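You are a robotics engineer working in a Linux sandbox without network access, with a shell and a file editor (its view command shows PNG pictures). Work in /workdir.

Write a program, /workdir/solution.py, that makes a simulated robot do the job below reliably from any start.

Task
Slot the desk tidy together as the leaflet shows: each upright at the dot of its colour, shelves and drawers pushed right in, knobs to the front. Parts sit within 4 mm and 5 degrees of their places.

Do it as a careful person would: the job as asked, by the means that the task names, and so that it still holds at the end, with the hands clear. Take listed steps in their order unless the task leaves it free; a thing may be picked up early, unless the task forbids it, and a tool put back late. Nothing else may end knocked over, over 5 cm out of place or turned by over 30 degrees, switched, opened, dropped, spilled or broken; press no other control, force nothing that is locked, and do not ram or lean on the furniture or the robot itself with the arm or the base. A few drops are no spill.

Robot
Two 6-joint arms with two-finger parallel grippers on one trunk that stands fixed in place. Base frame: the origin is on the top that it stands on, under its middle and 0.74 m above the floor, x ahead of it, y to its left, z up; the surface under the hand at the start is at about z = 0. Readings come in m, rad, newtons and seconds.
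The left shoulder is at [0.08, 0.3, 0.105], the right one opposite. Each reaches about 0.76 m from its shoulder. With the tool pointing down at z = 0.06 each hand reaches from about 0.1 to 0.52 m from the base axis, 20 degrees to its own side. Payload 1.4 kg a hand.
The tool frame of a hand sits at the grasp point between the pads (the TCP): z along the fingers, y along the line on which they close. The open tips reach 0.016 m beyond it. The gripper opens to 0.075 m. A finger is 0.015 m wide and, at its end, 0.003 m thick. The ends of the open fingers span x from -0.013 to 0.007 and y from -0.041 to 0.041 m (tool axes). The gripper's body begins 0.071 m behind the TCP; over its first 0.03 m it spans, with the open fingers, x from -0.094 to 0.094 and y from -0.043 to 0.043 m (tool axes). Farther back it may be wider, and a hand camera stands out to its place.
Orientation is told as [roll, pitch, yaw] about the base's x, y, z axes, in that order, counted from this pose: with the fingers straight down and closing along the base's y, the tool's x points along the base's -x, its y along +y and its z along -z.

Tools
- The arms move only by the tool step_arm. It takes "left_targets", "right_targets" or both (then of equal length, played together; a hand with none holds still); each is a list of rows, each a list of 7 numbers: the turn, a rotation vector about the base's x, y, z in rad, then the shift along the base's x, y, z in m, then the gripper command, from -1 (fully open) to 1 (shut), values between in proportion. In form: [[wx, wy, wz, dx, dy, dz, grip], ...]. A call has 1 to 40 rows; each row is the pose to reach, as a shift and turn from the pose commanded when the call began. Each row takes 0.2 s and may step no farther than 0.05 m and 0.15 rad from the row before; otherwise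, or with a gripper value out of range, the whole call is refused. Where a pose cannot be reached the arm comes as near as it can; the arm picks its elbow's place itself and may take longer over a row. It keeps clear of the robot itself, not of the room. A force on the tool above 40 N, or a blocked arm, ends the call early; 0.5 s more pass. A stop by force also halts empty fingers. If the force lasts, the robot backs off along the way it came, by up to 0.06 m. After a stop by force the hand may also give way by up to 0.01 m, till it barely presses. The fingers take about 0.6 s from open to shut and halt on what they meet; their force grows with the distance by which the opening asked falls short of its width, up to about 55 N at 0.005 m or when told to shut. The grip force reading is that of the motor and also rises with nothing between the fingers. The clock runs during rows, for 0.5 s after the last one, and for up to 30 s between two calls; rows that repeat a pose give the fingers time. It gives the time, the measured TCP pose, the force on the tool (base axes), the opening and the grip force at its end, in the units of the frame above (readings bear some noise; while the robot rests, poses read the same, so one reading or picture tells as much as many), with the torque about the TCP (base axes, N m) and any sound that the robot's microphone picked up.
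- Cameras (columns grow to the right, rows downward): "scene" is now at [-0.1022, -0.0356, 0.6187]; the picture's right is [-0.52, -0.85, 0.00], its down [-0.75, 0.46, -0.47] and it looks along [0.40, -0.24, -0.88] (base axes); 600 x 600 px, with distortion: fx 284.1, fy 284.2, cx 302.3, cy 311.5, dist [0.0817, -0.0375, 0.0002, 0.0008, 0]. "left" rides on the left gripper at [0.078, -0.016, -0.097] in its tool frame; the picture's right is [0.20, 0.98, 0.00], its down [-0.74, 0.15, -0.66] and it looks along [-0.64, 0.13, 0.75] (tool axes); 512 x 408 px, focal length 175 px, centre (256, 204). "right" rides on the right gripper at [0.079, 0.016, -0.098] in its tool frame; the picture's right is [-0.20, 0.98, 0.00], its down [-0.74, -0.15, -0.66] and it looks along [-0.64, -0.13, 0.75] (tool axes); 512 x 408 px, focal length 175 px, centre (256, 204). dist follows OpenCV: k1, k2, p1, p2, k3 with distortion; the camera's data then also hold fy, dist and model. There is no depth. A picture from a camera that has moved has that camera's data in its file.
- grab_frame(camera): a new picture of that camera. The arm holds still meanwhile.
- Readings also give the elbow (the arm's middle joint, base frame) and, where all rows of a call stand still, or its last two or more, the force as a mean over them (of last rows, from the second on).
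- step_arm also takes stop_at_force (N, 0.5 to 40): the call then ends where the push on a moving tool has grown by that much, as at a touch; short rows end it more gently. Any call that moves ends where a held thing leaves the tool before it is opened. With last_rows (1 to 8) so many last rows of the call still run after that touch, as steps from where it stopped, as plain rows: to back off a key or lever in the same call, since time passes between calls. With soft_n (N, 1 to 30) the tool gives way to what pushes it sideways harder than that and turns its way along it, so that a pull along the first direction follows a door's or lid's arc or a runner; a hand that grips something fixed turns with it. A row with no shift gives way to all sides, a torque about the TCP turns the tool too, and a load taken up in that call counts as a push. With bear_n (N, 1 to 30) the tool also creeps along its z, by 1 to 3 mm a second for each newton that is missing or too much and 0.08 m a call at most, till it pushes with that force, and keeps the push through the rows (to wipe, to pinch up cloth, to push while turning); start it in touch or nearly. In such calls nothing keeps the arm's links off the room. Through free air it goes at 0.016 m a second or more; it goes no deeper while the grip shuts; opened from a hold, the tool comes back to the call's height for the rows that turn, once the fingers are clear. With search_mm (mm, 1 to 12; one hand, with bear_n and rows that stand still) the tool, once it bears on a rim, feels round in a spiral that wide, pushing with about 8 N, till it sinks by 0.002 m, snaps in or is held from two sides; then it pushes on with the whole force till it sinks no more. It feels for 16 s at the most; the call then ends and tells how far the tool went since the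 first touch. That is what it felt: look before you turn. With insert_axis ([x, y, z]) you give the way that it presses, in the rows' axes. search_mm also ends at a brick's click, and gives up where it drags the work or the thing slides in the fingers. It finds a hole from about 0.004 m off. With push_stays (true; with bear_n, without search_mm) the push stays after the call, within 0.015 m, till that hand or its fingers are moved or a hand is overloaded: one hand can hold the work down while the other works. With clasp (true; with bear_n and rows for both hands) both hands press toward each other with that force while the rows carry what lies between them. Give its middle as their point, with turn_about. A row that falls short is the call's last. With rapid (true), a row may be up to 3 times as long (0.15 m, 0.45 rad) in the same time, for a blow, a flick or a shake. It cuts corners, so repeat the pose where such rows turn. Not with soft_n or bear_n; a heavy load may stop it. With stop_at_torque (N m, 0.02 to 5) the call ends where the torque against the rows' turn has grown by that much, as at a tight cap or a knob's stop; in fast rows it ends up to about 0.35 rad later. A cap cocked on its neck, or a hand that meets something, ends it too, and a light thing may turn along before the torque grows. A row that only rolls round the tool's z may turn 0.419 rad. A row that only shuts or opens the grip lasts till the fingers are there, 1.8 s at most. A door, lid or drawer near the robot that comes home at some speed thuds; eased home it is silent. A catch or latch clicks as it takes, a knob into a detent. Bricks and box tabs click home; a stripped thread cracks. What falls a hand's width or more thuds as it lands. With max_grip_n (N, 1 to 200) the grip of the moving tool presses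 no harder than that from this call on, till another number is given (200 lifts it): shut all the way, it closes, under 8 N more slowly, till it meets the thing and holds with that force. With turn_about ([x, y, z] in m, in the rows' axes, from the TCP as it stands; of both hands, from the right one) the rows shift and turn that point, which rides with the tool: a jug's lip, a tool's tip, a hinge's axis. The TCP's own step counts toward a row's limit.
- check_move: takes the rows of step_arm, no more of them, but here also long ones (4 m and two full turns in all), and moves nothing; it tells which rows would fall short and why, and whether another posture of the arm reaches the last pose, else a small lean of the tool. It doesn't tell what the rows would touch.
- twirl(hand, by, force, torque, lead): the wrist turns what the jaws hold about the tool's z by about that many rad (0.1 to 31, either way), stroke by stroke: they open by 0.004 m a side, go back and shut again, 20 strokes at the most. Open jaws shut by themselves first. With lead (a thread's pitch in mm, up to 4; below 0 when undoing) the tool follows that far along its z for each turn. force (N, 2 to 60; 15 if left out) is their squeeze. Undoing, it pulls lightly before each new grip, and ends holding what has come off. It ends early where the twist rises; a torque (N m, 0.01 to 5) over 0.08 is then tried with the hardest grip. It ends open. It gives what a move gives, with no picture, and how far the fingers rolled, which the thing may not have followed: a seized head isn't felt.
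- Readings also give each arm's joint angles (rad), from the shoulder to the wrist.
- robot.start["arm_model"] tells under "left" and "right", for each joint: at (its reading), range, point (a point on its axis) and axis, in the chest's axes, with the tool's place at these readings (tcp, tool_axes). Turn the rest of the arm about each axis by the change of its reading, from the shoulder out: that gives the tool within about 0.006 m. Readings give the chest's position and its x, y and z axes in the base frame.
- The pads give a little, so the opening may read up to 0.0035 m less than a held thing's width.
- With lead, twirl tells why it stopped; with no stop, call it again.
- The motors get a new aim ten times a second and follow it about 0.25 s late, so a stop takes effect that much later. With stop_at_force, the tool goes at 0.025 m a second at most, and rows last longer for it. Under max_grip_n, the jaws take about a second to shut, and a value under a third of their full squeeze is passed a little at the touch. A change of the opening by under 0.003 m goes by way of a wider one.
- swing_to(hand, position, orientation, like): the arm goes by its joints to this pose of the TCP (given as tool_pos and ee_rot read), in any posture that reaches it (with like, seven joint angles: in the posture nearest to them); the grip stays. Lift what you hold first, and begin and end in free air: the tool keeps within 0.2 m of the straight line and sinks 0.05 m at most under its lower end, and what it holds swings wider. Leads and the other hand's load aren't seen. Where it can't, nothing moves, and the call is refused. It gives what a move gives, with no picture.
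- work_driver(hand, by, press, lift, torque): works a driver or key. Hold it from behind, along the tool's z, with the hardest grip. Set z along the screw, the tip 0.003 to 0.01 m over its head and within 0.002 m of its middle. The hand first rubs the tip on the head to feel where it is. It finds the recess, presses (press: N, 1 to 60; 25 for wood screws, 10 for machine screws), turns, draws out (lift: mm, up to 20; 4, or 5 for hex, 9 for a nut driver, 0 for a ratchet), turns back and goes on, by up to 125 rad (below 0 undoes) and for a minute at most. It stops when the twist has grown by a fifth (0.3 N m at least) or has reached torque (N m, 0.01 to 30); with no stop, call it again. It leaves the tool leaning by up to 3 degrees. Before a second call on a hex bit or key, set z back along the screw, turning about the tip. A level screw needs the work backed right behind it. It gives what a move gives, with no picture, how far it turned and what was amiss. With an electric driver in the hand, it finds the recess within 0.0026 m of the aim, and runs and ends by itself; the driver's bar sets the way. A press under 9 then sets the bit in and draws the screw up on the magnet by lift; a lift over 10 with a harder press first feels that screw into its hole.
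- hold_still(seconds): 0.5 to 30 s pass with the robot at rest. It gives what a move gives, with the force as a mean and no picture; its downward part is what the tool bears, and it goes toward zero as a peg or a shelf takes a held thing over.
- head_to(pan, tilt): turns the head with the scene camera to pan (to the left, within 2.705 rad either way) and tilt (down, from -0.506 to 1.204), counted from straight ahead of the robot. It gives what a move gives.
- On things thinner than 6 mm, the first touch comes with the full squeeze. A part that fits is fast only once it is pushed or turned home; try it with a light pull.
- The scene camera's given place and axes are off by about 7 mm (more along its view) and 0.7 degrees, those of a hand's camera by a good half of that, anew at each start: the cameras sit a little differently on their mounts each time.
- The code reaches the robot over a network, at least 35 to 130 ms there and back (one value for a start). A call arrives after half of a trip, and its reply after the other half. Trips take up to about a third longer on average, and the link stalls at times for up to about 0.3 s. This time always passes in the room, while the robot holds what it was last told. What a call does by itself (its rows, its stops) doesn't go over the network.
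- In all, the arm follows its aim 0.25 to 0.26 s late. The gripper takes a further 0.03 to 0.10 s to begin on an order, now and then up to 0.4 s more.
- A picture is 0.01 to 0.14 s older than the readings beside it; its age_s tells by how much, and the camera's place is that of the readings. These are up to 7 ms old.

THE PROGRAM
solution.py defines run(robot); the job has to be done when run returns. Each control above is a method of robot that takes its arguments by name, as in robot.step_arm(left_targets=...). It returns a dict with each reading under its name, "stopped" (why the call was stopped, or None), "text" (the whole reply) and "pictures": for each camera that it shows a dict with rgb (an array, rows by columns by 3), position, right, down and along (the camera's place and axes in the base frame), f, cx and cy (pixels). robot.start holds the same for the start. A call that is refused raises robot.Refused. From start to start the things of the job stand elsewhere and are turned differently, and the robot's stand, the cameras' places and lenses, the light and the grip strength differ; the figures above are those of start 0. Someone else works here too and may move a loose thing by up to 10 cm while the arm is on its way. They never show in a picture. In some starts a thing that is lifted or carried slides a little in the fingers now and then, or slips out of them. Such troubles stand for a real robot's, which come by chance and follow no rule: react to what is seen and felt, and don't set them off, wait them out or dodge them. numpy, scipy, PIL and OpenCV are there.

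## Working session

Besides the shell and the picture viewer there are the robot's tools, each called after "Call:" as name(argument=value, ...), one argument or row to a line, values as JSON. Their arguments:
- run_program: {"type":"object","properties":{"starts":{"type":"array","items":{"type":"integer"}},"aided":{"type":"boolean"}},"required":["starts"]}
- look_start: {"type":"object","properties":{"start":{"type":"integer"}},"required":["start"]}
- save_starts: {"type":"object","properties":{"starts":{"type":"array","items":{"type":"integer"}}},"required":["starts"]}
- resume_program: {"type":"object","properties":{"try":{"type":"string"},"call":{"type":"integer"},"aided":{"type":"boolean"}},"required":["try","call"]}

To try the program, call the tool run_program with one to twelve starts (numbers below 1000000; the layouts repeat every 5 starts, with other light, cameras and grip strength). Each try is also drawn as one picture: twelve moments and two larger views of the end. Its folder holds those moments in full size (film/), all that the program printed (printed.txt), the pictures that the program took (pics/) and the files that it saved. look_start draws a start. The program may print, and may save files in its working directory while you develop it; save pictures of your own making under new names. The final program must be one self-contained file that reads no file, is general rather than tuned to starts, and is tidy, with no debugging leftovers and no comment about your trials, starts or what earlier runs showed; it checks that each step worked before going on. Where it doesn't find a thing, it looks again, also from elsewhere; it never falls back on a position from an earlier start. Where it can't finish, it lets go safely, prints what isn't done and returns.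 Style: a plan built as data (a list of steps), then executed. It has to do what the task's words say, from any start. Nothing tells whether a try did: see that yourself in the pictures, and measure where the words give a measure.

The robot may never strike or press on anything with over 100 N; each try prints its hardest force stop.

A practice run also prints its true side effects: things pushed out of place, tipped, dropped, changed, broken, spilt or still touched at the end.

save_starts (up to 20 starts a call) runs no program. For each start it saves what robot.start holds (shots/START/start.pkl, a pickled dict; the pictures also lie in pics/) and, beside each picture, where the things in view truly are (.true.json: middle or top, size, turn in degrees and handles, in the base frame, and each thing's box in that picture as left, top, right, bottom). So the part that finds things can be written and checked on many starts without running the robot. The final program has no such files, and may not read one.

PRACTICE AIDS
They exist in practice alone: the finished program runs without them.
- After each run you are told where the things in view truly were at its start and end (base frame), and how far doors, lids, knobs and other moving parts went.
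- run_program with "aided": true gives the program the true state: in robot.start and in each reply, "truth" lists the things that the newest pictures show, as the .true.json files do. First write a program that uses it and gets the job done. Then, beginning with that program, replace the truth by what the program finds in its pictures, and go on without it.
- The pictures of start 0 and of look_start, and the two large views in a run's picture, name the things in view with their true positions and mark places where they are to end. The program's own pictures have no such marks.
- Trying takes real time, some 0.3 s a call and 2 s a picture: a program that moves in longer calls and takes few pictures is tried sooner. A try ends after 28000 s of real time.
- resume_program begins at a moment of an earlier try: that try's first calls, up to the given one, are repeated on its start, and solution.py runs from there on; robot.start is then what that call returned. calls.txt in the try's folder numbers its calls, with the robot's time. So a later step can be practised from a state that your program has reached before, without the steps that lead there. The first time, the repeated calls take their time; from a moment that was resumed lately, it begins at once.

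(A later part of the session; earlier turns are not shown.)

```bash
cd /workdir && cat src/a_geom.py src/b_shape.py src/c_parts.py
```

```text
from contextlib import contextmanager
from dataclasses import dataclass
from functools import cache, cached_property, partial
from itertools import cycle, islice, permutations, product

import cv2
import numpy as np
from scipy.spatial import ConvexHull
from scipy.spatial.transform import Rotation

MM = 0.001
DEG = np.pi / 180
HANDS = ("left", "right")
X, Y, Z = np.eye(3)


# ---------------------------------------------------------------- poses

def turn(vector):
    """Rotation matrix of a rotation vector."""
    return cv2.Rodrigues(np.array(vector, float))[0]


def turn_vector(matrix):
    """Rotation vector of a rotation matrix."""
    return Rotation.from_matrix(matrix[:3, :3]).as_rotvec()


def frame(rotation=None, origin=(0, 0, 0)):
    pose = np.eye(4)
    if rotation is not None:
        pose[:3, :3] = rotation
    pose[:3, 3] = origin
    return pose


def shift(x=0.0, y=0.0, z=0.0):
    return frame(None, (x, y, z))


def spin(x=0.0, y=0.0, z=0.0):
    return frame(turn((x, y, z)))


def inverse(pose):
    return frame(pose[:3, :3].T, -pose[:3, :3].T @ pose[:3, 3])


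def apply(pose, points):
    return np.asarray(points) @ pose[:3, :3].T + pose[:3, 3]


def twist_pose(twist):
    """Pose of six numbers: shift, then rotation vector."""
    return frame(turn(twist[3:]), twist[:3])


def pose_twist(pose):
    return np.r_[pose[:3, 3], turn_vector(pose)]


def at(x=0.0, y=0.0, z=0.0):
    """A shift given in mm."""
    return shift(x * MM, y * MM, z * MM)


def on_table(x, y, yaw):
    return frame(turn((0, 0, yaw)), (x, y, 0))


def heading(pose):
    return np.arctan2(pose[1, 0], pose[0, 0])


def flattened(pose):
    return on_table(*pose[:2, 3], heading(pose))


def apart(first, last):
    """How far two poses are from each other, with a turn counted as the way of a point 0.1 m out."""
    return norm(last[:3, 3] - first[:3, 3]) + 0.1 * norm(turn_vector(inverse(first) @ last))


def between(first, last, share):
    """The pose a share of the way along the straight line from first to last."""
    rotation = turn(share * turn_vector(last[:3, :3] @ first[:3, :3].T)) @ first[:3, :3]
    return frame(rotation, first[:3, 3] + share * (last[:3, 3] - first[:3, 3]))


def grid(*axes):
    """All combinations of the values of some axes, one to a row."""
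    return np.stack(np.meshgrid(*axes, indexing="ij"), axis=-1).reshape(-1, len(axes))


def norm(vectors):
    return np.linalg.norm(vectors, axis=-1)


def cross(a, b):
    return np.stack([a[..., 1] * b[..., 2] - a[..., 2] * b[..., 1],
                     a[..., 2] * b[..., 0] - a[..., 0] * b[..., 2],
                     a[..., 0] * b[..., 1] - a[..., 1] * b[..., 0]], axis=-1)


# ---------------------------------------------------------------- solid models

PAINTS = {
    "white": (200, 200, 198), "table": (132, 97, 67), "pine": (170, 142, 98), "board": (83, 130, 160),
    "red": (192, 80, 77), "yellow": (205, 172, 77), "green": (82, 146, 94), "blue": (70, 100, 166),
    "pink": (185, 114, 128), "mint": (116, 160, 120), "purple": (130, 110, 162)}
PAINT_INDEX = {name: index for index, name in enumerate(PAINTS)}
PAINT_RGB = np.array(list(PAINTS.values()), float)


class Prism:
    """An outline (mm) drawn out along one axis; the outline's coordinates are the other two axes."""

    def __init__(self, outline, axis, low, high, paint="white"):
        outline = np.array(outline, float) * MM
        following = np.roll(outline, -1, axis=0)
        if np.sum(outline[:, 0] * following[:, 1] - outline[:, 1] * following[:, 0]) < 0:
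            outline = outline[::-1]
        self.corner = outline
        self.side = np.roll(outline, -1, axis=0) - outline
        self.outward = self.side[:, ::-1] * (1, -1) / norm(self.side)[:, None]
        self.axis, self.plane = axis, [k for k in range(3) if k != axis]
        self.low, self.high = sorted((low * MM, high * MM))
        self.paint = PAINT_INDEX[paint]
        self.bounds = np.array([self.lift(outline.min(0), self.low), self.lift(outline.max(0), self.high)])

    def lift(self, flat, level):
        points = np.zeros(np.shape(flat)[:-1] + (3,))
        points[..., self.plane] = flat
        points[..., self.axis] = level
        return points

    def encloses(self, flat):
        above = flat[:, 1:] - self.corner[:, 1]
        spans = (above < 0) != (above < self.side[:, 1])
        edge = self.corner[:, 0] + above * self.side[:, 0] / (self.side[:, 1] + 1e-12)
        return np.sum(spans & (flat[:, :1] < edge), axis=1) % 2 == 1

    def contains(self, points):
        level = points[:, self.axis]
        return (level > self.low) & (level < self.high) & self.encloses(points[:, self.plane])

    def cast(self, eye, rays):
        """Ray parameter of the first hit (inf for none) and the normal there."""
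        reach, normal = np.full(len(rays), np.inf), np.zeros((len(rays), 3))
        slabs = (self.bounds[:, None] - eye) / (rays + 1e-12)
        near = np.flatnonzero(np.maximum(slabs.min(0).max(1), 0) <= slabs.max(0).min(1))
        if len(near) == 0:
            return reach, normal
        flat, rise, start = rays[near][:, self.plane], rays[near, self.axis] + 1e-12, eye[self.plane]
        facing = flat @ self.outward.T
        t = np.sum((self.corner - start) * self.outward, axis=1) / np.minimum(facing, -1e-12)
        along = (t * (flat @ self.side.T) + np.sum((start - self.corner) * self.side, axis=1))
        level = eye[self.axis] + t * rise[:, None]
        t[(facing >= 0) | (t < 0) | (along < 0) | (along > np.sum(self.side ** 2, axis=1))
          | (level < self.low) | (level > self.high)] = np.inf
        wall = t.min(1)
        cap = (np.where(rise > 0, self.low, self.high) - eye[self.axis]) / rise
        cap[(cap < 0) | ~self.encloses(start + cap[:, None] * flat)] = np.inf
        reach[near] = np.minimum(wall, cap)
        normal[near] = np.where((cap < wall)[:, None], self.lift(0 * flat, -np.sign(rise)),
                                self.lift(self.outward[t.argmin(1)], 0))
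        return reach, normal

    def edges(self):
        for level in (self.low, self.high):
            yield from zip(self.lift(self.corner, level), self.lift(self.corner + self.side, level))
        sharp = self.corner[np.sum(self.outward * np.roll(self.outward, 1, axis=0), axis=1) < 0.8]
        yield from zip(self.lift(sharp, self.low), self.lift(sharp, self.high))


def rectangle(u0, u1, v0, v1):
    return [(u0, v0), (u1, v0), (u1, v1), (u0, v1)]


def circle(u, v, radius, sides=12):
    angle = (np.arange(sides) + 0.5) * 2 * np.pi / sides
    radius = radius * 2 / (1 + np.cos(np.pi / sides))
    return np.c_[u + radius * np.cos(angle), v + radius * np.sin(angle)]


def mirrored(half):
    """A whole outline from its right half."""
    return list(half) + [(-u, v) for u, v in reversed(half) if u]


def band(outline, axis, low, high):
    """The piece of an outline that lies between two levels of one coordinate."""
    outline = list(np.array(outline, float))
    for level, sign in ((low, 1), (high, -1)):
        kept = []
        for first, last in zip(outline, outline[1:] + outline[:1]):
            a, b = sign * (first[axis] - level), sign * (last[axis] - level)
            kept += [first] * int(a >= 0) + ([first + (last - first) * a / (a - b)] if a * b < 0 else [])
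        outline = kept
    return outline


def block(x0, x1, y0, y1, z0, z1, paint="white"):
    return Prism(rectangle(x0, x1, y0, y1), 2, z0, z1, paint)


def spot(outline, axis, level, paint):
    return Prism(outline, axis, level - 0.03, level + 0.03, paint)


class Hull:
    """The convex wrapping of some corners."""

    def __init__(self, corners):
        wrap = ConvexHull(corners)
        self.corners, self.facets = corners[wrap.vertices], corners[wrap.simplices]
        self.planes = np.unique(wrap.equations.round(5), axis=0)
        self.bounds = np.array([corners.min(0), corners.max(0)])

    def distance(self, points):
        return (points @ self.planes[:, :3].T + self.planes[:, 3]).max(-1)

    @cache
    def dots(self, spacing):
        """The corners, and points strewn over the surface."""
        share = np.array([(i, j, 24 - i - j) for i in range(25) for j in range(25 - i)]) / 24
        points = np.r_[self.corners, (share @ self.facets).reshape(-1, 3)]
        first = np.unique(np.floor(points / spacing + 0.37), axis=0, return_index=True)[1]
        return points[np.union1d(first, np.arange(len(self.corners)))]


class Shape:
    """Prisms and thin painted marks on them, with points strung along all their real edges."""

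    SPACING = 2.5 * MM

    def __init__(self, solids, marks=()):
        self.solids, self.prisms = list(solids), list(solids) + list(marks)
        points, tangents = self.string(edge for solid in self.solids for edge in solid.edges())
        real = self.is_crease(points, tangents)
        points, tangents = points[real], tangents[real]
        for mark in marks:
            level = (mark.low + mark.high) / 2
            rim = self.string(zip(mark.lift(mark.corner, level), mark.lift(mark.corner + mark.side, level)))
            points, tangents = np.r_[points, rim[0]], np.r_[tangents, rim[1]]
        unique = np.sort(np.unique(np.round(points / (0.6 * MM)), axis=0, return_index=True)[1])
        self.points, self.tangents = points[unique], tangents[unique]
        self.hull = Hull(np.concatenate([solid.lift(solid.corner, level) for solid in self.solids
                                         for level in (solid.low, solid.high)]))
        self.bounds, self.middle = self.hull.bounds, self.hull.bounds.mean(0)

    def string(self, edges):
        points, tangents = [], []
        for first, last in edges:
            length = norm(last - first)
            count = max(1, round(length / self.SPACING))
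            points.append(first + np.outer((np.arange(count) + 0.5) / count, last - first))
            tangents.append(np.tile((last - first) / length, (count, 1)))
        return np.concatenate(points), np.concatenate(tangents)

    def contains(self, points):
        return np.any([solid.contains(points) for solid in self.solids], axis=0)

    def is_crease(self, points, tangents):
        first = cross(tangents, np.array([0.36, 0.48, 0.8]))
        first /= norm(first)[:, None]
        second = cross(tangents, first)
        filled = sum(self.contains(points + 0.1 * MM * (np.cos(angle) * first + np.sin(angle) * second))
                     .astype(int) for angle in (np.arange(12) + 0.3) * np.pi / 6)
        return (filled > 0) & (filled < 12) & (filled != 6)


class Wires(Shape):
    """Bare lines (mm) that hide nothing."""

    def __init__(self, lines):
        lines = [np.array(line, float) * MM for line in lines]
        self.points, self.tangents = self.string(edge for line in lines for edge in zip(line, line[1:]))
        self.prisms, self.bounds = [], np.zeros((2, 3))


def cast(bodies, eye, rays):
    """First hits of rays on (shape, pose) pairs: ray parameter, normal, paint and the body's index."""
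    reach, normal = np.full(len(rays), np.inf), np.zeros((len(rays), 3))
    paint, owner = np.full(len(rays), -1), np.full(len(rays), -1)
    for index, (shape, pose) in enumerate(bodies):
        local_eye, local = apply(inverse(pose), eye), rays @ pose[:3, :3]
        slabs = (shape.bounds[:, None] + [[[-MM]], [[MM]]] - local_eye) / (local + 1e-12)
        near = np.flatnonzero(np.maximum(slabs.min(0).max(1), 0) <= slabs.max(0).min(1))
        for prism in shape.prisms if len(near) else ():
            t, n = prism.cast(local_eye, local[near])
            closer = t < reach[near]
            hit = near[closer]
            reach[hit], normal[hit] = t[closer], n[closer] @ pose[:3, :3].T
            paint[hit], owner[hit] = prism.paint, index
    return reach, normal, paint, owner


# ---------------------------------------------------------------- the kit, in mm
# Each part's own frame is turned as it stands in the tidy: x to the right, y to the back, z up.

SLOT_X = {"red": -96.5, "yellow": -36.5, "green": 36.5, "blue": 96.5}
SHELF_LEVELS = (57.5, 102.0)
PANEL_Y, RAIL_Y, BOARD_Y = -39.3, 25.0, 45.3


def base_shape():
    edges = [-111] + [x + side for x in SLOT_X.values() for side in (-4.75, 4.75)] + [111]
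    solids = [block(-105, 105, -50, 50, 0, 5), block(-111, 111, -58, -36.2, 0, 20),
              block(-111, 111, 30.2, 42.1, 0, 20), block(-111, 111, 48.6, 58, 0, 20),
              block(-111, -80.2, 42.1, 48.6, 0, 20), block(80.2, 111, 42.1, 48.6, 0, 20)]
    solids += [block(left, right, -36.2, 30.2, 0, 20) for left, right in zip(edges[::2], edges[1::2])]
    return Shape(solids, [spot(circle(x, -52.6, 4.3), 2, 20, colour) for colour, x in SLOT_X.items()])


def upright_shape(colour, left, right):
    """left and right tell the grooves of each face: "panel", or the number of shelves."""
    profile = [(-36, 7), (-35, 6), (29, 6), (30, 7), (30, 20), (42, 20), (42, 148), (28.3, 148), (28.3, 134), (21.7, 134),
               (21.7, 148), (0, 148), (-16, 142.5), (-48, 117), (-48, 20), (-36, 20)]
    solids = [Prism(profile, 0, -1.5, 1.5)]
    for side, grooves in ((-1, left), (1, right)):
        if grooves == "panel":
            axis, cuts = 0, [PANEL_Y - 3.3, PANEL_Y + 3.3]
        else:
            axis, cuts = 1, [level + rise for level in SHELF_LEVELS[:grooves] for rise in (0, 6.6)]
        cuts = [-200] + cuts + [200]
        solids += [Prism(band(profile, axis, low, high), 0, 1.5 * side, 4.5 * side)
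                   for low, high in zip(cuts[::2], cuts[1::2])]
    marks = [spot(circle(3, 130, 8.5), 0, side, colour) for side in (-4.5, 4.5)]
    return Shape(solids, marks + [spot(rectangle(-3.8, 3.8, 0.5, 18), 2, 148, colour)])


def board_shape():
    return Shape([Prism(mirrored([(80, 6), (80, 20), (101, 20), (101, 124)]), 1, -3, 3, "board")])


def rail_shape():
    notch = [(-7.2, 0), (-4.8, 5), (-4.8, 14), (4.8, 14), (4.8, 5), (7.2, 0)]
    outline = [(SLOT_X[colour] + x, z) for colour in ("green", "blue") for x, z in notch]
    outline += [(111, 0), (111, 34), (105, 40)]
    outline += [(26 * np.cos(a), 41 + 26 * np.sin(a)) for a in np.linspace(-0.04, 1.4, 6)]
    return Shape([Prism(mirrored(outline), 1, -3, 3)])


def panel_shape():
    outline = mirrored([(33, 0), (35, 2), (35, 74), (16, 74), (13.5, 68), (7.5, 63.3), (0, 62)])
    return Shape([Prism(outline, 1, -3, 3)], [spot(circle(0, 35, 20, 16), 1, -3, "yellow")])


def shelf_shape():
    return Shape([Prism(mirrored([(26.5, -45), (28.5, -43), (28.5, 43), (26.5, 45)]), 2, 0, 6)])


def drawer_shape(paint):
    solids = [block(-24.5, 24.5, -44, 44, 0, 3, paint), Prism(circle(0, 18, 6.5, 10), 1, -56, -51),
              Prism(circle(0, 18, 3.5, 8), 1, -51, -44)]
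    for side in (-1, 1):
        solids += [block(*sorted((21.5 * side, 24.5 * side)), -44, 44, 0, 35, paint),
                   block(-24.5, 24.5, *sorted((41 * side, 44 * side)), 0, 35, paint)]
    return Shape(solids)


def rest_shape():
    return Shape([block(-125, 125, y - 5, y + 5, 0, 14, "pine") for y in (-22, 22)])


# ---------------------------------------------------------------- the gripper, in mm in the tool's frame

def finger_lines(hand, opening):
    """The edges of the two fingers that stand out in the hand's own camera."""
    lines = []
    for near, (bend, top) in ((True, ((25.2, -53.8), -61.5)), (False, ((22.9, -48.5), -68))):
        outer = [(5.9, 2.7, 15), (5.9, 7.5, -11.7), (5.9, *bend), (5.9, bend[0], top)]
        outer += [(-24, bend[0], top)] * near
        side = -1 if near == (hand == "left") else 1
        lines += [[(x, side * (y + opening / MM / 2), z) for x, y, z in line]
                  for line in (outer, [(-5.3, -0.5, 14.9), (-48.4, 2.1, -32.2)])]
    return lines


def gripper_lumps(opening):
    """Corners of convex lumps that together cover the fingers and the gripper's body."""
    cuts = [(-6, 0, 3, 16), (-30, 1, 7.6, -12), (-66, 3, 25, -50), (-90, 4, 25.5, -68)]
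    lumps = []
    for side in (-1, 1):
        rings = [[(x, side * (y + opening / MM / 2), z) for x in (6, back) for y in (inner, outer)]
                 for back, inner, outer, z in cuts]
        lumps += [lower + upper for lower, upper in zip(rings, rings[1:])]
    lumps.append([(x, y, z) for x in (6, -94) for y in (-48, 48) for z in (-63, -100)])
    lumps.append([(x, y, z) for x in (-14, -74) for y in (-30, 30) for z in (-100, -165)])
    return np.array(lumps) * MM
```

```bash
cd /workdir && cat src/d_vision.py src/e_kin.py
```

```text
# ---------------------------------------------------------------- pictures

TABLE = np.array([(0.05, -0.93), (0.56, 0.93)])
HEADINGS = np.arange(-174, 0, 12) * DEG


class View:
    """A picture with its lens, and the camera's pose as read and as believed."""

    def __init__(self, picture):
        self.rgb = cv2.GaussianBlur(picture["rgb"].astype(np.float32), (0, 0), 0.5)
        self.focal = np.array([picture["f"], picture.get("fy", picture["f"])])
        self.centre = np.array([picture["cx"], picture["cy"]]) - 0.5
        self.dist = np.array(picture.get("dist", np.zeros(5)), float)
        axes = Rotation.from_matrix(np.c_[picture["right"], picture["down"], picture["along"]])
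        self.read = frame(axes.as_matrix(), picture["position"])
        self.pose = self.read.copy()
        self.size = np.array(self.rgb.shape[1::-1])
        self.blind = np.zeros(self.rgb.shape[:2], bool)

    def pixels(self, points):
        """Where points given in the camera's frame fall in the picture."""
        flat = points[..., :2] / np.maximum(points[..., 2:], 1e-3)
        if self.dist.any():
            k1, k2, p1, p2, _ = self.dist
            x, y = flat[..., 0], flat[..., 1]
            r2 = np.minimum(x * x + y * y, 2.0)
            scale = 1 + k1 * r2 + k2 * r2 * r2
            flat = np.stack([x * scale + 2 * p1 * x * y + p2 * (r2 + 2 * x * x),
                             y * scale + 2 * p2 * x * y + p1 * (r2 + 2 * y * y)], axis=-1)
        return flat * self.focal + self.centre

    def rays(self, pixels):
        """Directions in the camera's frame, with a depth of one."""
        flat = (np.asarray(pixels, float) - self.centre) / self.focal
        if self.dist.any():
            flat = cv2.undistortPoints(flat.reshape(-1, 1, 2), np.eye(3), self.dist).reshape(flat.shape)
        return np.concatenate([flat, np.ones(flat.shape[:-1] + (1,))], axis=-1)

    def shows(self, pixels, border=2):
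        inside = np.all((pixels > border) & (pixels < self.size - 1 - border), axis=-1)
        column, row = np.moveaxis(np.clip(np.round(pixels), 0, self.size - 1).astype(int), -1, 0)
        return inside & ~self.blind[row, column]

    def colours(self, pixels):
        mesh = pixels.reshape(len(pixels), -1, 2).astype(np.float32)
        found = cv2.remap(self.rgb, mesh, None, cv2.INTER_CUBIC, borderMode=cv2.BORDER_REPLICATE)
        return found.reshape(pixels.shape[:-1] + (3,))

    def covered(self, lumps, rim):
        """The pixels that convex lumps (sets of points in the base frame) cover, widened by a rim."""
        mask = np.zeros(self.blind.shape, np.uint8)
        for lump in lumps:
            local = apply(inverse(self.pose), lump)
            if local[:, 2].max() > 0.01:
                pixels = np.clip(self.pixels(local[local[:, 2] > 0.01]), -3000, 3000)
                cv2.fillConvexPoly(mask, cv2.convexHull(pixels.round().astype(np.int32)), 1)
        return cv2.dilate(mask, np.ones((2 * rim + 1,) * 2, np.uint8)) > 0

    @cached_property
    def likeness(self):
        """How much each pixel looks like each paint, with the light judged by the table's wood."""
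        tint = np.log(self.rgb + 8)
        wood = (np.diff(tint, axis=2) < -0.15).all(2) & ~self.blind
        if wood.sum() > 2000:
            tint += np.log(np.add(PAINTS["table"], 8)) - np.median(tint[wood], axis=0)
        likeness = []
        for name, rgb in PAINTS.items():
            miss = tint - np.log(np.add(rgb, 8), dtype=np.float32)
            light = miss.mean(2)
            hue = np.sum((miss - light[..., None]) ** 2, axis=2) / (0.12 if name in SLOT_X else 0.08) ** 2
            likeness.append(np.exp(-0.5 * (hue + ((light - np.clip(light, -1.1, 0.4)) / 0.15) ** 2)))
        return np.stack(likeness, axis=-1)

    def likeness_at(self, points, hidden):
        """The likeness to each paint at points of the base frame; zero where these cannot be seen."""
        local = apply(inverse(self.pose), points)
        pixels = self.pixels(local)
        column, row = np.moveaxis(np.clip(np.round(pixels), 0, self.size - 1).astype(int), -1, 0)
        seen = (local[..., 2] > 0.03) & self.shows(pixels) & ~hidden[row, column]
        return self.likeness[row, column] * seen[..., None]


def sketch(bodies, eye, size=36):
    """The points that an eye sees on some bodies, their paints, and points on the table all round them."""
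    corners = np.concatenate([apply(pose, shape.hull.corners) for shape, pose in bodies])
    shadow = eye + (corners - eye) * eye[2] / np.maximum(eye[2] - corners[:, 2:], 0.2 * eye[2])
    ground = grid(*np.linspace(shadow.min(0) - 0.02, shadow.max(0) + 0.02, size).T[:2], [0.0])
    reach, _, paint, _ = cast(bodies, eye, ground - eye)
    hit = paint >= 0
    near = cv2.dilate(hit.reshape(size, size).astype(np.uint8), np.ones((5, 5))).ravel() > 0
    random = np.random.default_rng(0)
    on, off = (random.permutation(np.flatnonzero(chosen))[:count] for chosen, count in ((hit, 140), (near & ~hit, 90)))
    return eye + (ground - eye)[on] * reach[on, None], paint[on], ground[off]


def colour_votes(likeness, paints, around):
    """How much the likenesses speak for paints at points on a thing, or for bare table at points around it."""
    table = likeness[..., PAINT_INDEX["table"]]
    if around:
        return table - likeness[..., np.setdiff1d(paints, PAINT_INDEX["pine"])].max(-1, initial=0)
    return np.take_along_axis(likeness, np.broadcast_to(paints, table.shape)[..., None], -1)[..., 0] - table


def likely_spots(view, bodies, hidden, area, count):
    """The spots in an area of the table (two corners) at which the colours of rigidly joined bodies show best."""
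    cell, pad = 8 * MM, 42
    xs, ys = (np.arange(round(low / cell) - pad, round(high / cell) + pad) * cell for low, high in zip(*area))
    points, paints, _ = sketch(bodies, np.array([0, -0.25, 0.7]))
    ring = sketch(bodies, 5 * Z)[2]
    levels = np.round(points[:, 2] / 0.012).astype(int)
    planes = {level: view.likeness_at(grid(xs, ys, [0.012 * level]).reshape(len(xs), len(ys), 3), hidden)
              for level in {0, *levels}}
    layers = {key: colour_votes(planes[key[0]], key[1], False) / len(points) for key in set(zip(levels, paints))}
    bare = np.maximum(*(colour_votes(planes[level], paints, True) for level in (0, levels.max())))
    maps = [layers[key] for key in zip(levels, paints)] + [bare / len(ring)] * len(ring)
    score = np.zeros((len(HEADINGS), len(xs) - 2 * pad, len(ys) - 2 * pad), np.float32)
    for total, yaw in zip(score, HEADINGS):
        cells = np.clip(np.round(apply(spin(z=yaw), np.r_[points, ring])[:, :2] / cell).astype(int), -pad, pad) + pad
        for layer, (i, j) in zip(maps, cells):
            total += layer[i:i + total.shape[0], j:j + total.shape[1]]
    score, spots = score.max(0), []
    for _ in range(count):
        i, j = np.unravel_index(score.argmax(), score.shape)
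        spots.append((xs[i + pad], ys[j + pad]))
        score[max(i - 4, 0):i + 5, max(j - 4, 0):j + 5] = -np.inf
    return spots


def likely_places(view, bodies, hidden, area, count):
    """Poses on the table at which the bodies' silhouette best suits the picture, each with its score."""
    moves, places = grid(*[np.arange(-5, 6) * 5 * MM] * 2, [0.0]), []
    for (x, y), yaw in product(likely_spots(view, bodies, hidden, area, 4), HEADINGS):
        place = on_table(x, y, yaw)
        points, paints, ring = sketch([(shape, place @ pose) for shape, pose in bodies], view.pose[:3, 3])
        if len(points) > 20:
            score = sum(colour_votes(view.likeness_at(dots + moves[:, None], hidden), paints, around).mean(1)
                        for dots, around in ((points, False), (ring, True))) / 2
            places.append((score.max(), shift(*moves[score.argmax()]) @ place))
    return sorted(places, key=lambda entry: -entry[0])[:count]


def freedom(pivot, shifts_mm, turns_deg):
    """Twists (columns) for shifts along and turns about the axes of a pivot pose, each one spread large."""
    axes, origin = pivot[:3, :3].T, pivot[:3, 3]
    twists = np.r_[np.c_[axes, 0 * axes] * MM, np.c_[cross(origin, axes), axes] * DEG]
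    spreads = np.r_[np.broadcast_to(shifts_mm, 3), np.broadcast_to(turns_deg, 3)].astype(float)
    return (twists * spreads[:, None])[spreads > 0].T


def screw(twist):
    """The motion that a twist leads to."""
    move, rotation = twist[:3], twist[3:]
    bent = cross(rotation, move)
    return frame(turn(rotation), move + bent / 2 + cross(rotation, bent) / 6)


def unscrew(motion):
    """The twist that leads to a small motion."""
    rotation = turn_vector(motion)
    return np.r_[motion[:3, 3] - cross(rotation, motion[:3, 3]) / 2, rotation]


class Outline:
    """The visible edge points of some bodies in a view, and the picture's edges found across each."""

    def __init__(self, view, bodies, others, reach):
        eye = inverse(view.pose)
        bodies = [(shape, eye @ pose) for shape, pose in bodies]
        scene = bodies + [(shape, eye @ pose) for shape, pose in others]
        points = np.concatenate([apply(pose, shape.points) for shape, pose in bodies])
        tangents = np.concatenate([shape.tangents @ pose[:3, :3].T for shape, pose in bodies])
        pixels = view.pixels(points)
        along = view.pixels(points + tangents * Shape.SPACING) - pixels
        length = norm(along) + 1e-9
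        thinned = np.diff(np.floor(np.cumsum(np.minimum(length / 2.5, 1))), prepend=0) > 0
        keep = np.flatnonzero(thinned & (points[:, 2] > 0.03) & view.shows(pixels))
        keep = keep[(1 - cast(scene, np.zeros(3), points[keep])[0]) * norm(points[keep]) < 0.4 * MM]
        self.view, self.count = view, len(keep)
        self.points, self.pixels = points[keep], pixels[keep]
        along = along[keep] / length[keep, None]
        self.normals = along[:, ::-1] * (1, -1)
        if self.count:
            self.find_edges(along, self.expected_contrast(scene, eye), reach)

    def expected_contrast(self, scene, eye):
        """The change of log colour across each edge; none where the background is unknown."""
        up, height = eye[:3, 2], self.view.pose[2, 3]
        rays = self.view.rays(np.r_[self.pixels + 0.6 * self.normals, self.pixels - 0.6 * self.normals])
        _, normal, paint, _ = cast(scene, np.zeros(3), rays)
        colour = PAINT_RGB[paint] * (0.58 + 0.42 * np.maximum(normal @ up, -0.3))[:, None]
        ground = apply(self.view.pose, rays * (height / np.maximum(-rays @ up, 1e-6))[:, None])
        on_top = (paint < 0) & np.all((ground[:, :2] > TABLE[0]) & (ground[:, :2] < TABLE[1]), axis=1)
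        colour[paint < 0] = np.nan
        colour[on_top] = PAINTS["table"]
        return np.nan_to_num(np.log(colour[:self.count] / colour[self.count:]))

    def find_edges(self, along, contrast, reach):
        steps = np.arange(-reach - 1, reach + 1.01, 0.5)
        lines = self.pixels[:, None] + steps[None, :, None] * self.normals[:, None]
        colour = np.maximum(sum(self.view.colours(lines + k * along[:, None]) for k in (-1, 0, 1)) / 3, 0)
        slope = norm(colour[:, 2:] - colour[:, :-2]) * self.view.shows(lines[:, 1:-1], 0)
        before, peak, after = slope[:, :-2], slope[:, 1:-1], slope[:, 2:]
        place = steps[2:-2] + 0.25 * (after - before) / np.maximum(2 * peak - before - after, 1e-6)
        size = peak * 170 / (colour[:, 2:-2].mean(2) + 35)
        strength = np.where((peak >= before) & (peak > after) & (peak > 3.5), 1 - 150 / (size ** 2 + 150), 0)
        change = np.log((colour[:, 4:] + 8) / (colour[:, :-4] + 8))
        light = contrast.mean(1, keepdims=True)
        hue = norm(contrast - light)[:, None]
        same_hue = np.clip(np.einsum("nsc,nc->ns", change, contrast - light) / (0.2 * hue ** 2 + 1e-9), 0, 1)
        same_light = (change.sum(2) * light > 0) | (np.abs(light) < np.where(hue > 0.2, 0.6, 0.3))
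        strength *= np.where(hue > 0.2, same_hue, 1) * same_light
        best = np.argsort(-strength, axis=1)[:, :2 + reach // 2]
        self.weight = np.clip(np.hypot(hue / 0.45, light / 0.7), 0.2, 1)[:, 0]
        self.strength = np.take_along_axis(strength, best, 1)
        self.offset = np.where(self.strength > 0, np.take_along_axis(place, best, 1), 1e3)

    def travel(self, motion):
        """How far each point goes across its edge, in pixels, if the bodies move so in the camera's frame."""
        return np.sum((self.view.pixels(apply(motion, self.points)) - self.pixels) * self.normals, axis=1)

    def slopes(self, twists):
        return np.stack([self.travel(screw(twist * 0.01)) * 100 for twist in twists.T], axis=1)

    def support(self, travel, width):
        """Each point's best edge: how well it fits, and how far off it lies."""
        miss = self.offset - travel[:, None]
        match = self.strength * np.exp(-0.5 * (miss / width) ** 2)
        best = match.argmax(1)
        rows = np.arange(self.count)
        return match[rows, best], miss[rows, best]

    def search(self, twists, reach, start):
        """The amounts of the twists that lay the most points on edges."""
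        slopes = self.slopes(twists).astype(np.float32)
        steps = np.arange(-reach - 1, reach + 1.01, 0.5)
        random = np.random.default_rng(0)
        rows = (np.arange(self.count) * len(steps)).astype(np.int32)
        seeds, spread = -start[None], 1.0
        for width, draws in ((2.0, 2500), (1.6, 800), (1.2, 600), (0.9, 500), (0.8, 400)):
            match = self.strength[:, None] * np.exp(-0.5 * ((self.offset[:, None] - steps[:, None]) / width) ** 2)
            table = (match.max(2) * self.weight[:, None]).ravel()
            tries = seeds[random.integers(len(seeds), size=draws)]
            tries = np.r_[seeds, 0 * seeds[:1], tries + spread * random.normal(size=tries.shape)]
            cells = np.clip(2 * (tries.astype(np.float32) @ slopes.T + reach + 1) + 0.5, 0, len(steps) - 1)
            score = table[cells.astype(np.int32) + rows].sum(1) / self.weight.sum()
            score -= 0.004 * np.sum((tries + start) ** 2, axis=1)
            seeds, spread = tries[np.argsort(-score)[:12]], spread * 0.42
        return seeds[0]


class HeldOutline(Outline):
    """The outline of a part in the fingers: its shading is unknown, and its few cross edges tell the most."""

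    def expected_contrast(self, scene, eye):
        return np.zeros((self.count, 3))

    def find_edges(self, along, contrast, reach):
        super().find_edges(along, contrast, reach)
        rarity = np.sum((self.normals @ self.normals.T) ** 8, axis=1) ** -0.75
        self.weight = 0.6 * rarity / rarity.mean()


class Fit:
    """Lays the edges of rigidly joined bodies on those of a picture.

    twists (base frame) tell how the bodies may lie off their given poses. motion is the correction,
    quality the share of the visible outline that was found, and count the number of points on it.
    """

    def __init__(self, view, bodies, twists, others=(), reach=10, traced=Outline):
        eye = inverse(view.pose)
        rotation = eye[:3, :3]
        turns = rotation @ twists[3:]
        local = np.r_[rotation @ twists[:3] + cross(eye[:3, 3], turns.T).T, turns]
        self.amounts = np.zeros(twists.shape[1])
        self.motion, self.quality, self.count = np.eye(4), 0.0, 0
        self.doubt = twists @ twists.T
        for span in ([reach] if reach > 3 else []) + [3, 2]:
            outline = traced(view, [(shape, self.motion @ pose) for shape, pose in bodies], others, span)
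            if outline.count < 12:
                self.quality = 0.0
                return
            step = outline.search(local, span, self.amounts) if span > 3 else 0 * self.amounts
            slopes = outline.slopes(local)
            for width in (1.0, 0.8, 0.6, 0.5) if span > 2 else (0.5, 0.45, 0.4):
                match, miss = outline.support(outline.travel(screw(local @ step)), width)
                weighted = slopes.T * match * outline.weight / 0.6 ** 2
                firmness = weighted @ slopes + np.eye(len(step))
                step = step + np.linalg.solve(firmness, weighted @ np.clip(miss, -3, 3) - self.amounts - step)
            self.amounts = self.amounts + step
            self.motion = screw(twists @ step) @ self.motion
        match, self.miss = outline.support(outline.travel(screw(local @ step)), 0.8)
        self.outline, self.match, self.count = outline, match, outline.count
        self.quality = np.average(match, weights=outline.weight)
        self.doubt = twists @ np.linalg.solve(firmness, twists.T)


# ---------------------------------------------------------------- the arm's geometry

JOINT_RANGE = np.array([[-2.583, -1.536, 0.035, -1.536, 0.035, -2.06], [3.019, 2.06, 3.054, 1.536, 3.107, 2.06]])
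JOINT_LEVER = np.array([0.4, 0.45, 0.4, 0.28, 0.22, 0.12])
TOOL_DOWN = np.diag([-1.0, 1.0, -1.0])
UPPER_ARM, FOREARM, WRIST_DROP = 0.264, np.array([0.245, 0.0, 0.06]), 0.074
TOOL_FROM_WRIST = np.array([0.044, 0.0, 0.1662])


def about(axis, angles):
    """Rotation matrices about one of the three axes."""
    first, second = (axis + 1) % 3, (axis + 2) % 3
    matrix = np.zeros(np.shape(angles) + (3, 3))
    matrix[..., axis, axis] = 1
    matrix[..., first, first] = matrix[..., second, second] = np.cos(angles)
    matrix[..., second, first] = np.sin(angles)
    matrix[..., first, second] = -np.sin(angles)
    return matrix


class Linkage:
    """Six joint angles to a tool pose and back, for one or many at a time."""

    def __init__(self, hand):
        self.side = 1 if hand == "left" else -1
        self.foot = np.array([0.06, 0.3 * self.side, 0.105])
        self.column = Hull(grid((-0.09, 0.055), (-0.055, 0.055), (-0.105, 0.035)) + self.foot)

    def unfold(self, joints):
        """The tool's pose, and the places of the shoulder, the elbow and the two wrist joints."""
        q = np.moveaxis(np.asarray(joints), -1, 0)
        swung = about(2, -self.side * q[0])
        wrist = swung @ about(1, q[1] + q[2] + q[3] - np.pi)
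        places = [self.foot + 0.02 * swung[..., 0]]
        places.append(places[-1] + UPPER_ARM * (swung @ about(1, q[1]))[..., 2])
        places.append(places[-1] + swung @ about(1, q[1] + q[2] - np.pi / 2) @ FOREARM)
        places.append(places[-1] - WRIST_DROP * wrist[..., 2])
        pose = np.zeros(q.shape[1:] + (4, 4))
        pose[..., :3, :3] = wrist @ about(0, self.side * (q[4] - np.pi / 2)) @ about(2, self.side * q[5]) @ TOOL_DOWN
        pose[..., :3, 3] = places[-1] + pose[..., :3, :3] @ TOOL_FROM_WRIST
        pose[..., 3, 3] = 1
        return pose, np.stack(places, axis=-2)

    def pose(self, joints):
        return self.unfold(joints)[0]

    def twists(self, joints):
        """How the hand moves for a small turn of each joint (columns)."""
        change = (self.pose(joints + 1e-6 * np.eye(6)) @ inverse(self.pose(joints)) - np.eye(4)) / 1e-6
        return change[:, [0, 1, 2, 2, 0, 1], [3, 3, 3, 1, 2, 0]].T

    def joints(self, pose):
        """The joint angles of a pose; not-a-number where the arm is too short."""
        wrist = pose[..., :3, 3] - pose[..., :3, :3] @ TOOL_FROM_WRIST - self.foot
        swing = np.arctan2(wrist[..., 1], wrist[..., 0])
        local = about(2, -swing) @ pose[..., :3, :3] @ TOOL_DOWN
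        pitch = np.arctan2(local[..., 0, 2], local[..., 2, 2])
        out = norm(wrist[..., :2]) - 0.02 + WRIST_DROP * np.sin(pitch)
        up = wrist[..., 2] + WRIST_DROP * np.cos(pitch)
        span, lower = np.hypot(out, up), norm(FOREARM)
        with np.errstate(invalid="ignore"):
            shoulder = np.arctan2(out, up) - np.arccos((UPPER_ARM ** 2 + span ** 2 - lower ** 2) / (2 * UPPER_ARM * span))
            elbow = np.arccos((span ** 2 - UPPER_ARM ** 2 - lower ** 2) / (2 * UPPER_ARM * lower))
        elbow = elbow + np.arctan2(FOREARM[2], FOREARM[0])
        return np.stack([-self.side * swing, shoulder, elbow, pitch + np.pi - shoulder - elbow,
                         np.pi / 2 - self.side * np.arcsin(np.clip(local[..., 1, 2], -1, 1)),
                         self.side * np.arctan2(local[..., 1, 0], local[..., 1, 1])], axis=-1)

    def eased(self, pose, room=0.06):
        """The pose, leaned outward about its tool point as little as gives the joints some room."""
        outward = (pose[:3, 3] - self.foot) * (1, 1, 0)
        axis = cross(outward, Z) / norm(outward)
        poses = np.array([frame(turn(axis * lean * DEG) @ pose[:3, :3], pose[:3, 3]) for lean in range(21)])
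        return poses[np.argmax(np.minimum(leeway(self.joints(poses)), room))]


def leeway(joints):
    """How far the nearest joint is from the end of its travel or the arm from full stretch, in rad."""
    room = np.minimum(joints - JOINT_RANGE[0], JOINT_RANGE[1] - joints)
    room[..., 2] = np.minimum(room[..., 2], joints[..., 2] - 0.5)
    return np.nan_to_num(room.min(-1), nan=-1.0)
```

```bash
cd /workdir && cat src/f_room.py src/g_arm.py
```

```text
# ---------------------------------------------------------------- the things on the table, and ways round them

class Thing:
    """Something that stands on the table, sits in another thing or is held by an arm.

    seat is its pose in its carrier, or as the last picture showed it; place is the best guess from all
    pictures of where it stands on the table.
    """

    def __init__(self, name, shape):
        self.name, self.shape = name, shape
        self.carrier, self.seat, self.place = None, None, None

    def put(self, carrier, seat):
        self.carrier, self.seat = carrier, seat
        self.place = flattened(seat) if carrier is None else None

    def correct(self, amounts):
        if self.place is not None:
            self.put(None, screw(self.twists @ amounts) @ self.place)

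    @property
    def twists(self):
        return freedom(self.place, (1, 1, 0), (0, 0, 1))

    @property
    def pose(self):
        return self.seat if self.carrier is None else self.carrier.pose @ self.seat

    @property
    def root(self):
        return self.carrier.root if isinstance(self.carrier, Thing) else self

    @property
    def body(self):
        return self.shape, self.pose

    @property
    def obstacle(self):
        return self.shape.hull, self.pose


def rod(first, last, radius):
    """A hull round a straight stretch."""
    ball = np.r_[np.eye(3), -np.eye(3), grid(*[(-0.6, 0.6)] * 3)] * radius
    return Hull(np.r_[first + ball, last + ball])


LINK_RADIUS, CAMERA_RADIUS, FAR = 0.045, 0.022, 0.04
TRUNK = [rod(0 * Z, 0.04 * Z, 0.06), rod(0.04 * Z, np.array([-0.12, 0, 0.6]), 0.04)]
LEAFLET_ZONE = Hull(np.array([(x, y, z) for x, z in ((0.505, 0), (0.6, 0.27), (0.8, 0.27), (0.8, 0)) for y in (-1, 1)]))
WALL = Hull(grid((0.72, 0.9), (-1.5, 1.5), (0, 1.5)))
FIXTURES = [(hull, np.eye(4)) for hull in TRUNK + [LEAFLET_ZONE, WALL]]


@cache
def gripper_skin(opening_mm):
    """Points all over the fingers and the gripper's body, in the tool's frame."""
    return np.concatenate([Hull(lump).dots((7 if lump[:, 2].min() > -0.07 else 16) * MM)
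                           for lump in gripper_lumps(opening_mm * MM)])


def least_gaps(points, radius, obstacles):
    """For each row of points with their radii: the least distance to any of some (hull, pose) pairs."""
    gaps, radius = np.full(len(points), FAR), np.broadcast_to(radius, points.shape[1])
    by_axis = np.ascontiguousarray(np.moveaxis(points, -1, 0), np.float32)
    reach = (radius + FAR).astype(np.float32)
    for hull, pose in obstacles:
        corners, inside = apply(pose, hull.corners).astype(np.float32), True
        for values, low, high in zip(by_axis, corners.min(0), corners.max(0)):
            inside = inside & (values > low - reach) & (values < high + reach)
        row, point = np.nonzero(inside)
        if len(row):
            np.minimum.at(gaps, row, hull.distance(apply(inverse(pose), points[row, point])) - radius[point])
    return gaps


class Sweep:
    """How near an arm, with its fingers at some opening and its load, comes to the table and some obstacles."""

    def __init__(self, arm, obstacles, opening, load=()):
        self.link, self.obstacles = arm.link, obstacles
        skin = [gripper_skin(round(opening / MM))] + [apply(seat, shape.hull.dots(12 * MM)) for shape, seat in load]
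        stalk = np.linspace(arm.mount[:3, 3], (-0.02, 0, -0.13), 4)
        self.skin = np.concatenate(skin + [stalk])
        self.radius = np.r_[np.zeros(len(self.skin) - 4), [CAMERA_RADIUS] * 4, [LINK_RADIUS] * 13]

    def gaps(self, joints):
        """The least distance for each row of joint angles."""
        pose, places = self.link.unfold(joints)
        steps = np.linspace(0, 1, 6)[:, None]
        points = np.concatenate([self.skin @ pose[:, :3, :3].transpose(0, 2, 1) + pose[:, None, :3, 3],
                                 places[:, :1] + steps[1:] * (places[:, 1:2] - places[:, :1]),
                                 places[:, 1:2] + steps * (places[:, 2:3] - places[:, 1:2]),
                                 places[:, 3:], (places[:, 2:3] + places[:, 3:]) / 2], axis=1)
        own = least_gaps(points[:, :len(self.skin)], self.radius[:len(self.skin)], [(self.link.column, np.eye(4))])
        return np.min([least_gaps(points, self.radius, self.obstacles), own,
                       (points[..., 2] - self.radius).min(1) + 2 * MM], axis=0)

    def exits(self, joints):
        """Joint angles on straight lines out from a pose: up, and along the gap between the fingers."""
        pose = self.link.pose(joints)
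        along = cross(pose[:3, 1], Z)
        poses = [shift(*far * (ahead * along + up * Z)) @ pose @ spin(y=far * lean)
                 for ahead, up in ((0, 1), (1, 0.1), (-1, 0.1), (0.7, 0.7), (-0.7, 0.7))
                 for far in (0.04, 0.1) for lean in (-3, 0, 3)]
        joints = self.link.joints(np.array(poses))
        return joints[leeway(joints) > 0]


class Route:
    """A search for a way through joint space that keeps a margin, or near its ends as much as they have."""

    def __init__(self, sweep, first, last, margin):
        self.sweep, self.ends, self.margin = sweep, np.array([first, last]), margin
        self.end_gaps = sweep.gaps(self.ends)
        self.random = np.random.default_rng(0)

    def is_free(self, joints):
        spare = norm((joints[:, None] - self.ends) * JOINT_LEVER) * 0.08 + self.end_gaps - 3 * MM
        return self.sweep.gaps(joints) >= np.minimum(spare.min(1), self.margin)

    def joins(self, first, last):
        line = np.linspace(first, last, 2 + int(np.abs(last - first) @ JOINT_LEVER / 0.02))
        return self.is_free(line[2::5]).all() and self.is_free(line).all() if len(line) > 8 else self.is_free(line).all()

    def grow(self, tree):
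        """Adds free branches to a tree, which is a list of ways from its root."""
        tips, count = np.array([way[-1] for way in tree]), 24
        chosen = self.random.integers(len(tree))
        line = self.ends[0] + self.random.uniform(0, 1, (count, 1)) * (self.ends[1] - self.ends[0])
        aims = np.r_[line + self.random.normal((0, -0.3, -0.2, -0.2, 0, 0), (0.4, 0.4, 0.4, 0.6, 0.3, 0.4), (count, 6)),
                     self.sweep.exits(tips[chosen])[::1 if len(tree) == 1 else 2]]
        parents = norm((aims[:, None] - tips) * JOINT_LEVER).argmin(1)
        parents[count:] = chosen
        steps = np.clip(aims, JOINT_RANGE[0] + 0.04, JOINT_RANGE[1] - 0.04) - tips[parents]
        steps *= np.minimum(1, 0.2 / (np.abs(steps) @ JOINT_LEVER + 1e-9))[:, None]
        lines = tips[parents, None] + np.linspace(0.1, 1, 10)[:, None] * steps[:, None]
        reached = self.is_free(lines.reshape(-1, 6)).reshape(-1, 10).cumprod(1).sum(1)
        grown = [tree[parent] + [line[free - 1]] for parent, line, free in zip(parents, lines, reached) if free > 2]
        tree += grown
        return grown

    def shortened(self, way):
        for _ in range(3):
            points = [*np.linspace(way[:-1], way[1:], 3, endpoint=False, axis=1).reshape(-1, 6), way[-1]]
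            way, here = [points[0]], 0
            while here < len(points) - 1:
                here = next((k for k in range(len(points) - 1, here + 1, -1) if self.joins(points[here], points[k])), here + 1)
                way.append(points[here])
            way = way[::-1]
        return way[::-1]

    def corners(self, rounds):
        """The corners of a free way, or None."""
        if self.joins(*self.ends):
            return self.ends
        trees = [[[end]] for end in self.ends]
        for side in islice(cycle((0, 1)), rounds):
            grown, others = self.grow(trees[side]), trees[1 - side]
            tips = np.array([way[-1] for way in others])
            for near in [grown[index] for index in self.random.permutation(len(grown))[:8]]:
                far = others[np.argmin(norm((tips - near[-1]) * JOINT_LEVER) + self.random.uniform(0, 0.15, len(tips)))]
                if self.joins(near[-1], far[-1]):
                    return self.shortened((near + far[::-1])[::1 - 2 * side])
        debug("route failed", self.margin, self.end_gaps, [len(tree) for tree in trees], *self.ends)
        return None


# ---------------------------------------------------------------- moving an arm

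FRICTION = np.array([6, 14, 14, 12.5, 11.5, 11.5]) * 1e-3
STIFFNESS = np.array([80, 80, 80, 10, 10, 10.0])
WIDEST = 0.075


class Trouble(Exception):
    """A step cannot go on as it was meant to."""


class Arm:
    """One arm, steered by its true joint angles: the readings plus offsets that the pictures teach.

    aim is the command, less the arm's sag. way tells in which direction each joint last moved, and band
    by how much its command has to lead it against its friction.
    """

    def __init__(self, robot, hand):
        self.robot, self.hand, self.link = robot, hand, Linkage(hand)
        self.offsets = np.zeros(6)
        self.take(robot.start)
        self.aim, self.way, self.band = self.reading, np.zeros(6), FRICTION.copy()
        self.width = self.opening
        self.given_mount = inverse(self.pose) @ View(robot.start["pictures"][hand]).read
        self.mount, self.calibrated = self.given_mount, False

    def take(self, reply):
        rotation = Rotation.from_euler("xyz", reply[self.hand + "_ee_rot"]).as_matrix() @ TOOL_DOWN
        self.reading = self.link.joints(frame(rotation, reply[self.hand + "_tool_pos"]))
        self.opening = reply[self.hand + "_opening"]
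        self.force = np.array(reply[self.hand + "_contact_force"])
        self.reply = reply

    @property
    def joints(self):
        return self.reading + self.offsets

    @property
    def pose(self):
        return self.link.pose(self.joints)

    @property
    def camera(self):
        return self.pose @ self.mount

    @property
    def twists(self):
        return self.link.twists(self.joints) * DEG

    def correct(self, amounts):
        self.offsets = self.offsets + amounts * DEG

    def send(self, commands):
        """Plays rows of joint angles; tells whether they all ran."""
        commands = list(np.clip(np.array(commands) - self.offsets, JOINT_RANGE[0] + 0.005, JOINT_RANGE[1] - 0.005))
        while commands:
            rows = [self.aim]
            while commands and len(rows) <= 40:
                step = pose_twist(inverse(self.link.pose(rows[-1])) @ self.link.pose(commands[0]))
                size = max(norm(step[:3]) / 0.042, norm(step[3:]) / 0.13)
                rows.append(commands.pop(0) if size <= 1 else rows[-1] + (commands[0] - rows[-1]) / np.ceil(size))
            start, *poses = self.link.pose(np.array(rows))
            grip = np.clip(1 - 2 * self.width / WIDEST, -1, 1)
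            targets = [[*turn_vector(pose @ inverse(start)), *(pose - start)[:3, 3], grip] for pose in poses]
            self.take(self.robot.step_arm(**{self.hand + "_targets": np.array(targets).tolist()}))
            self.aim = rows[-1]
            trace(self)
            if self.reply["stopped"] or "out of reach" in self.reply["text"]:
                self.aim, self.way = self.reading, np.zeros(6)
            if self.reply["stopped"]:
                return False
        return True

    def follow(self, path):
        """Goes along rows of joint angles, leading each joint by what its friction swallows."""
        commands, before = [], self.joints
        for joints in path:
            onward = (joints - before) * self.way > 0
            moving = onward | (np.abs(joints - before) > 1.2e-3)
            self.way = np.where(moving, np.sign(joints - before), self.way)
            before = np.where(moving, joints, before)
            commands.append(joints + self.way * self.band)
        return self.send(commands + commands[-1:])

    def move(self, path):
        """Follows a path through free air, and learns from where the joints come to rest."""
        way, start = self.way, self.joints
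        if not self.follow(path):
            raise Trouble(f"the {self.hand} arm was stopped on its way")
        if np.abs(self.joints - start).max() < 0.06:
            surplus = (self.aim - self.reading) * self.way - self.band
            self.band = np.clip(self.band + 0.12 * surplus * (way * self.way < 0), 0.6 * FRICTION, 1.5 * FRICTION)
        self.aim = np.where(self.way != 0, self.reading + self.way * self.band, self.aim)

    def solve(self, poses):
        joints = self.link.joints(np.array(poses))
        if leeway(joints).min() < -0.08:
            raise Trouble(f"the {self.hand} arm cannot reach there")
        return joints

    def straight(self, pose, step=0.008):
        """Joint angles along the straight line to a pose."""
        start = self.pose
        twist = pose_twist(inverse(start) @ pose)
        count = 1 + int(max(norm(twist[:3]), 0.2 * norm(twist[3:])) / step)
        return self.solve([between(start, pose, (k + 1) / count) for k in range(count)])

    def glide(self, pose, step=0.008):
        self.move(self.straight(pose, step))

    def settle(self, pose, point=(0, 0, 0), tolerance=0.9 * MM):
        """In free air: goes straight to a pose and trims the joints until a point of the tool is there."""
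        for _ in range(4):
            self.glide(pose)
            miss = max(norm(apply(self.pose, point) - apply(pose, point)),
                       0.12 * norm(turn_vector(inverse(pose) @ self.pose)))
            debug("  settle", (self.link.joints(pose) - self.joints) * 1000, self.way, round(miss / MM, 2))
            if miss < tolerance:
                break

    def press(self, poses, point, forces):
        """In touch: goes on from the first of some poses, the soft joints wound up to push at a point of the tool."""
        path, commands = self.solve(poses), []
        for pose, before, joints, force in zip(poses[1:], path, path[1:], forces[1:]):
            twists = self.link.twists(joints)
            giving = np.linalg.solve(twists, np.r_[force * 0.3 * MM, 0, 0, 0])
            lead = np.clip((joints - before + giving) / 6e-4, -1, 1) * self.band
            commands.append(joints + lead + np.r_[force, cross(apply(pose, point), force)] @ twists / STIFFNESS)
        self.way = np.zeros(6)
        if not self.send(commands + commands[-1:]):
            raise Trouble(f"the {self.hand} arm was stopped")

    def relax(self):
        self.way = np.zeros(6)
        self.send([self.joints] * 2)

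    def set_fingers(self, width):
        if width != self.width:
            self.width = width
            self.send([self.aim + self.offsets] * 3)

    def find_fingers(self, view):
        """Learns from a picture of the open fingers where the camera truly sits."""
        view.pose = self.given_mount
        fingers = [(Wires(finger_lines(self.hand, self.opening)), np.eye(4))]
        fit = Fit(view, fingers, freedom(view.pose, (3, 3, 5), 0.3), reach=30)
        debug("fingers", self.hand, round(fit.quality, 2), tw(inverse(view.pose) @ inverse(fit.motion) @ view.pose))
        if fit.quality > 0.6:
            self.mount, self.calibrated = inverse(fit.motion) @ self.given_mount, True

    def look(self):
        view = View(self.robot.grab_frame(camera=self.hand)["pictures"][self.hand])
        self.reading = self.link.joints(view.read @ inverse(self.given_mount))
        if not self.calibrated and self.opening > 0.06:
            self.find_fingers(view)
        view.pose = self.camera
        view.blind = view.covered(apply(self.pose, gripper_lumps(self.opening)), 1)
        return view

    def hulls(self):
        pose, places = self.link.unfold(self.joints)
        links = [rod(first, last, LINK_RADIUS) for first, last in zip(places, places[1:])]
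        hand = Hull(np.r_[gripper_lumps(self.opening).reshape(-1, 3), self.mount[None, :3, 3] + (0.02, 0, 0)])
        return [(hull, np.eye(4)) for hull in [self.link.column] + links] + [(hand, pose)]


class Head:
    """The scene camera, with what the pictures teach about how it sits."""

    def __init__(self, robot, arms):
        self.robot, self.arms = robot, arms
        self.read, self.fix = np.eye(4), np.eye(4)

    @property
    def camera(self):
        return self.read @ self.fix

    @property
    def twists(self):
        return freedom(self.camera, 1, 1)

    def correct(self, amounts):
        self.fix = self.fix @ twist_pose(amounts * np.repeat((MM, DEG), 3))

    def look(self):
        view = View(self.robot.grab_frame(camera="scene")["pictures"]["scene"])
        self.read = view.read
        view.pose = self.camera
        view.blind = view.covered([apply(pose, hull.corners) for arm in self.arms for hull, pose in arm.hulls()], 4)
        return view
```

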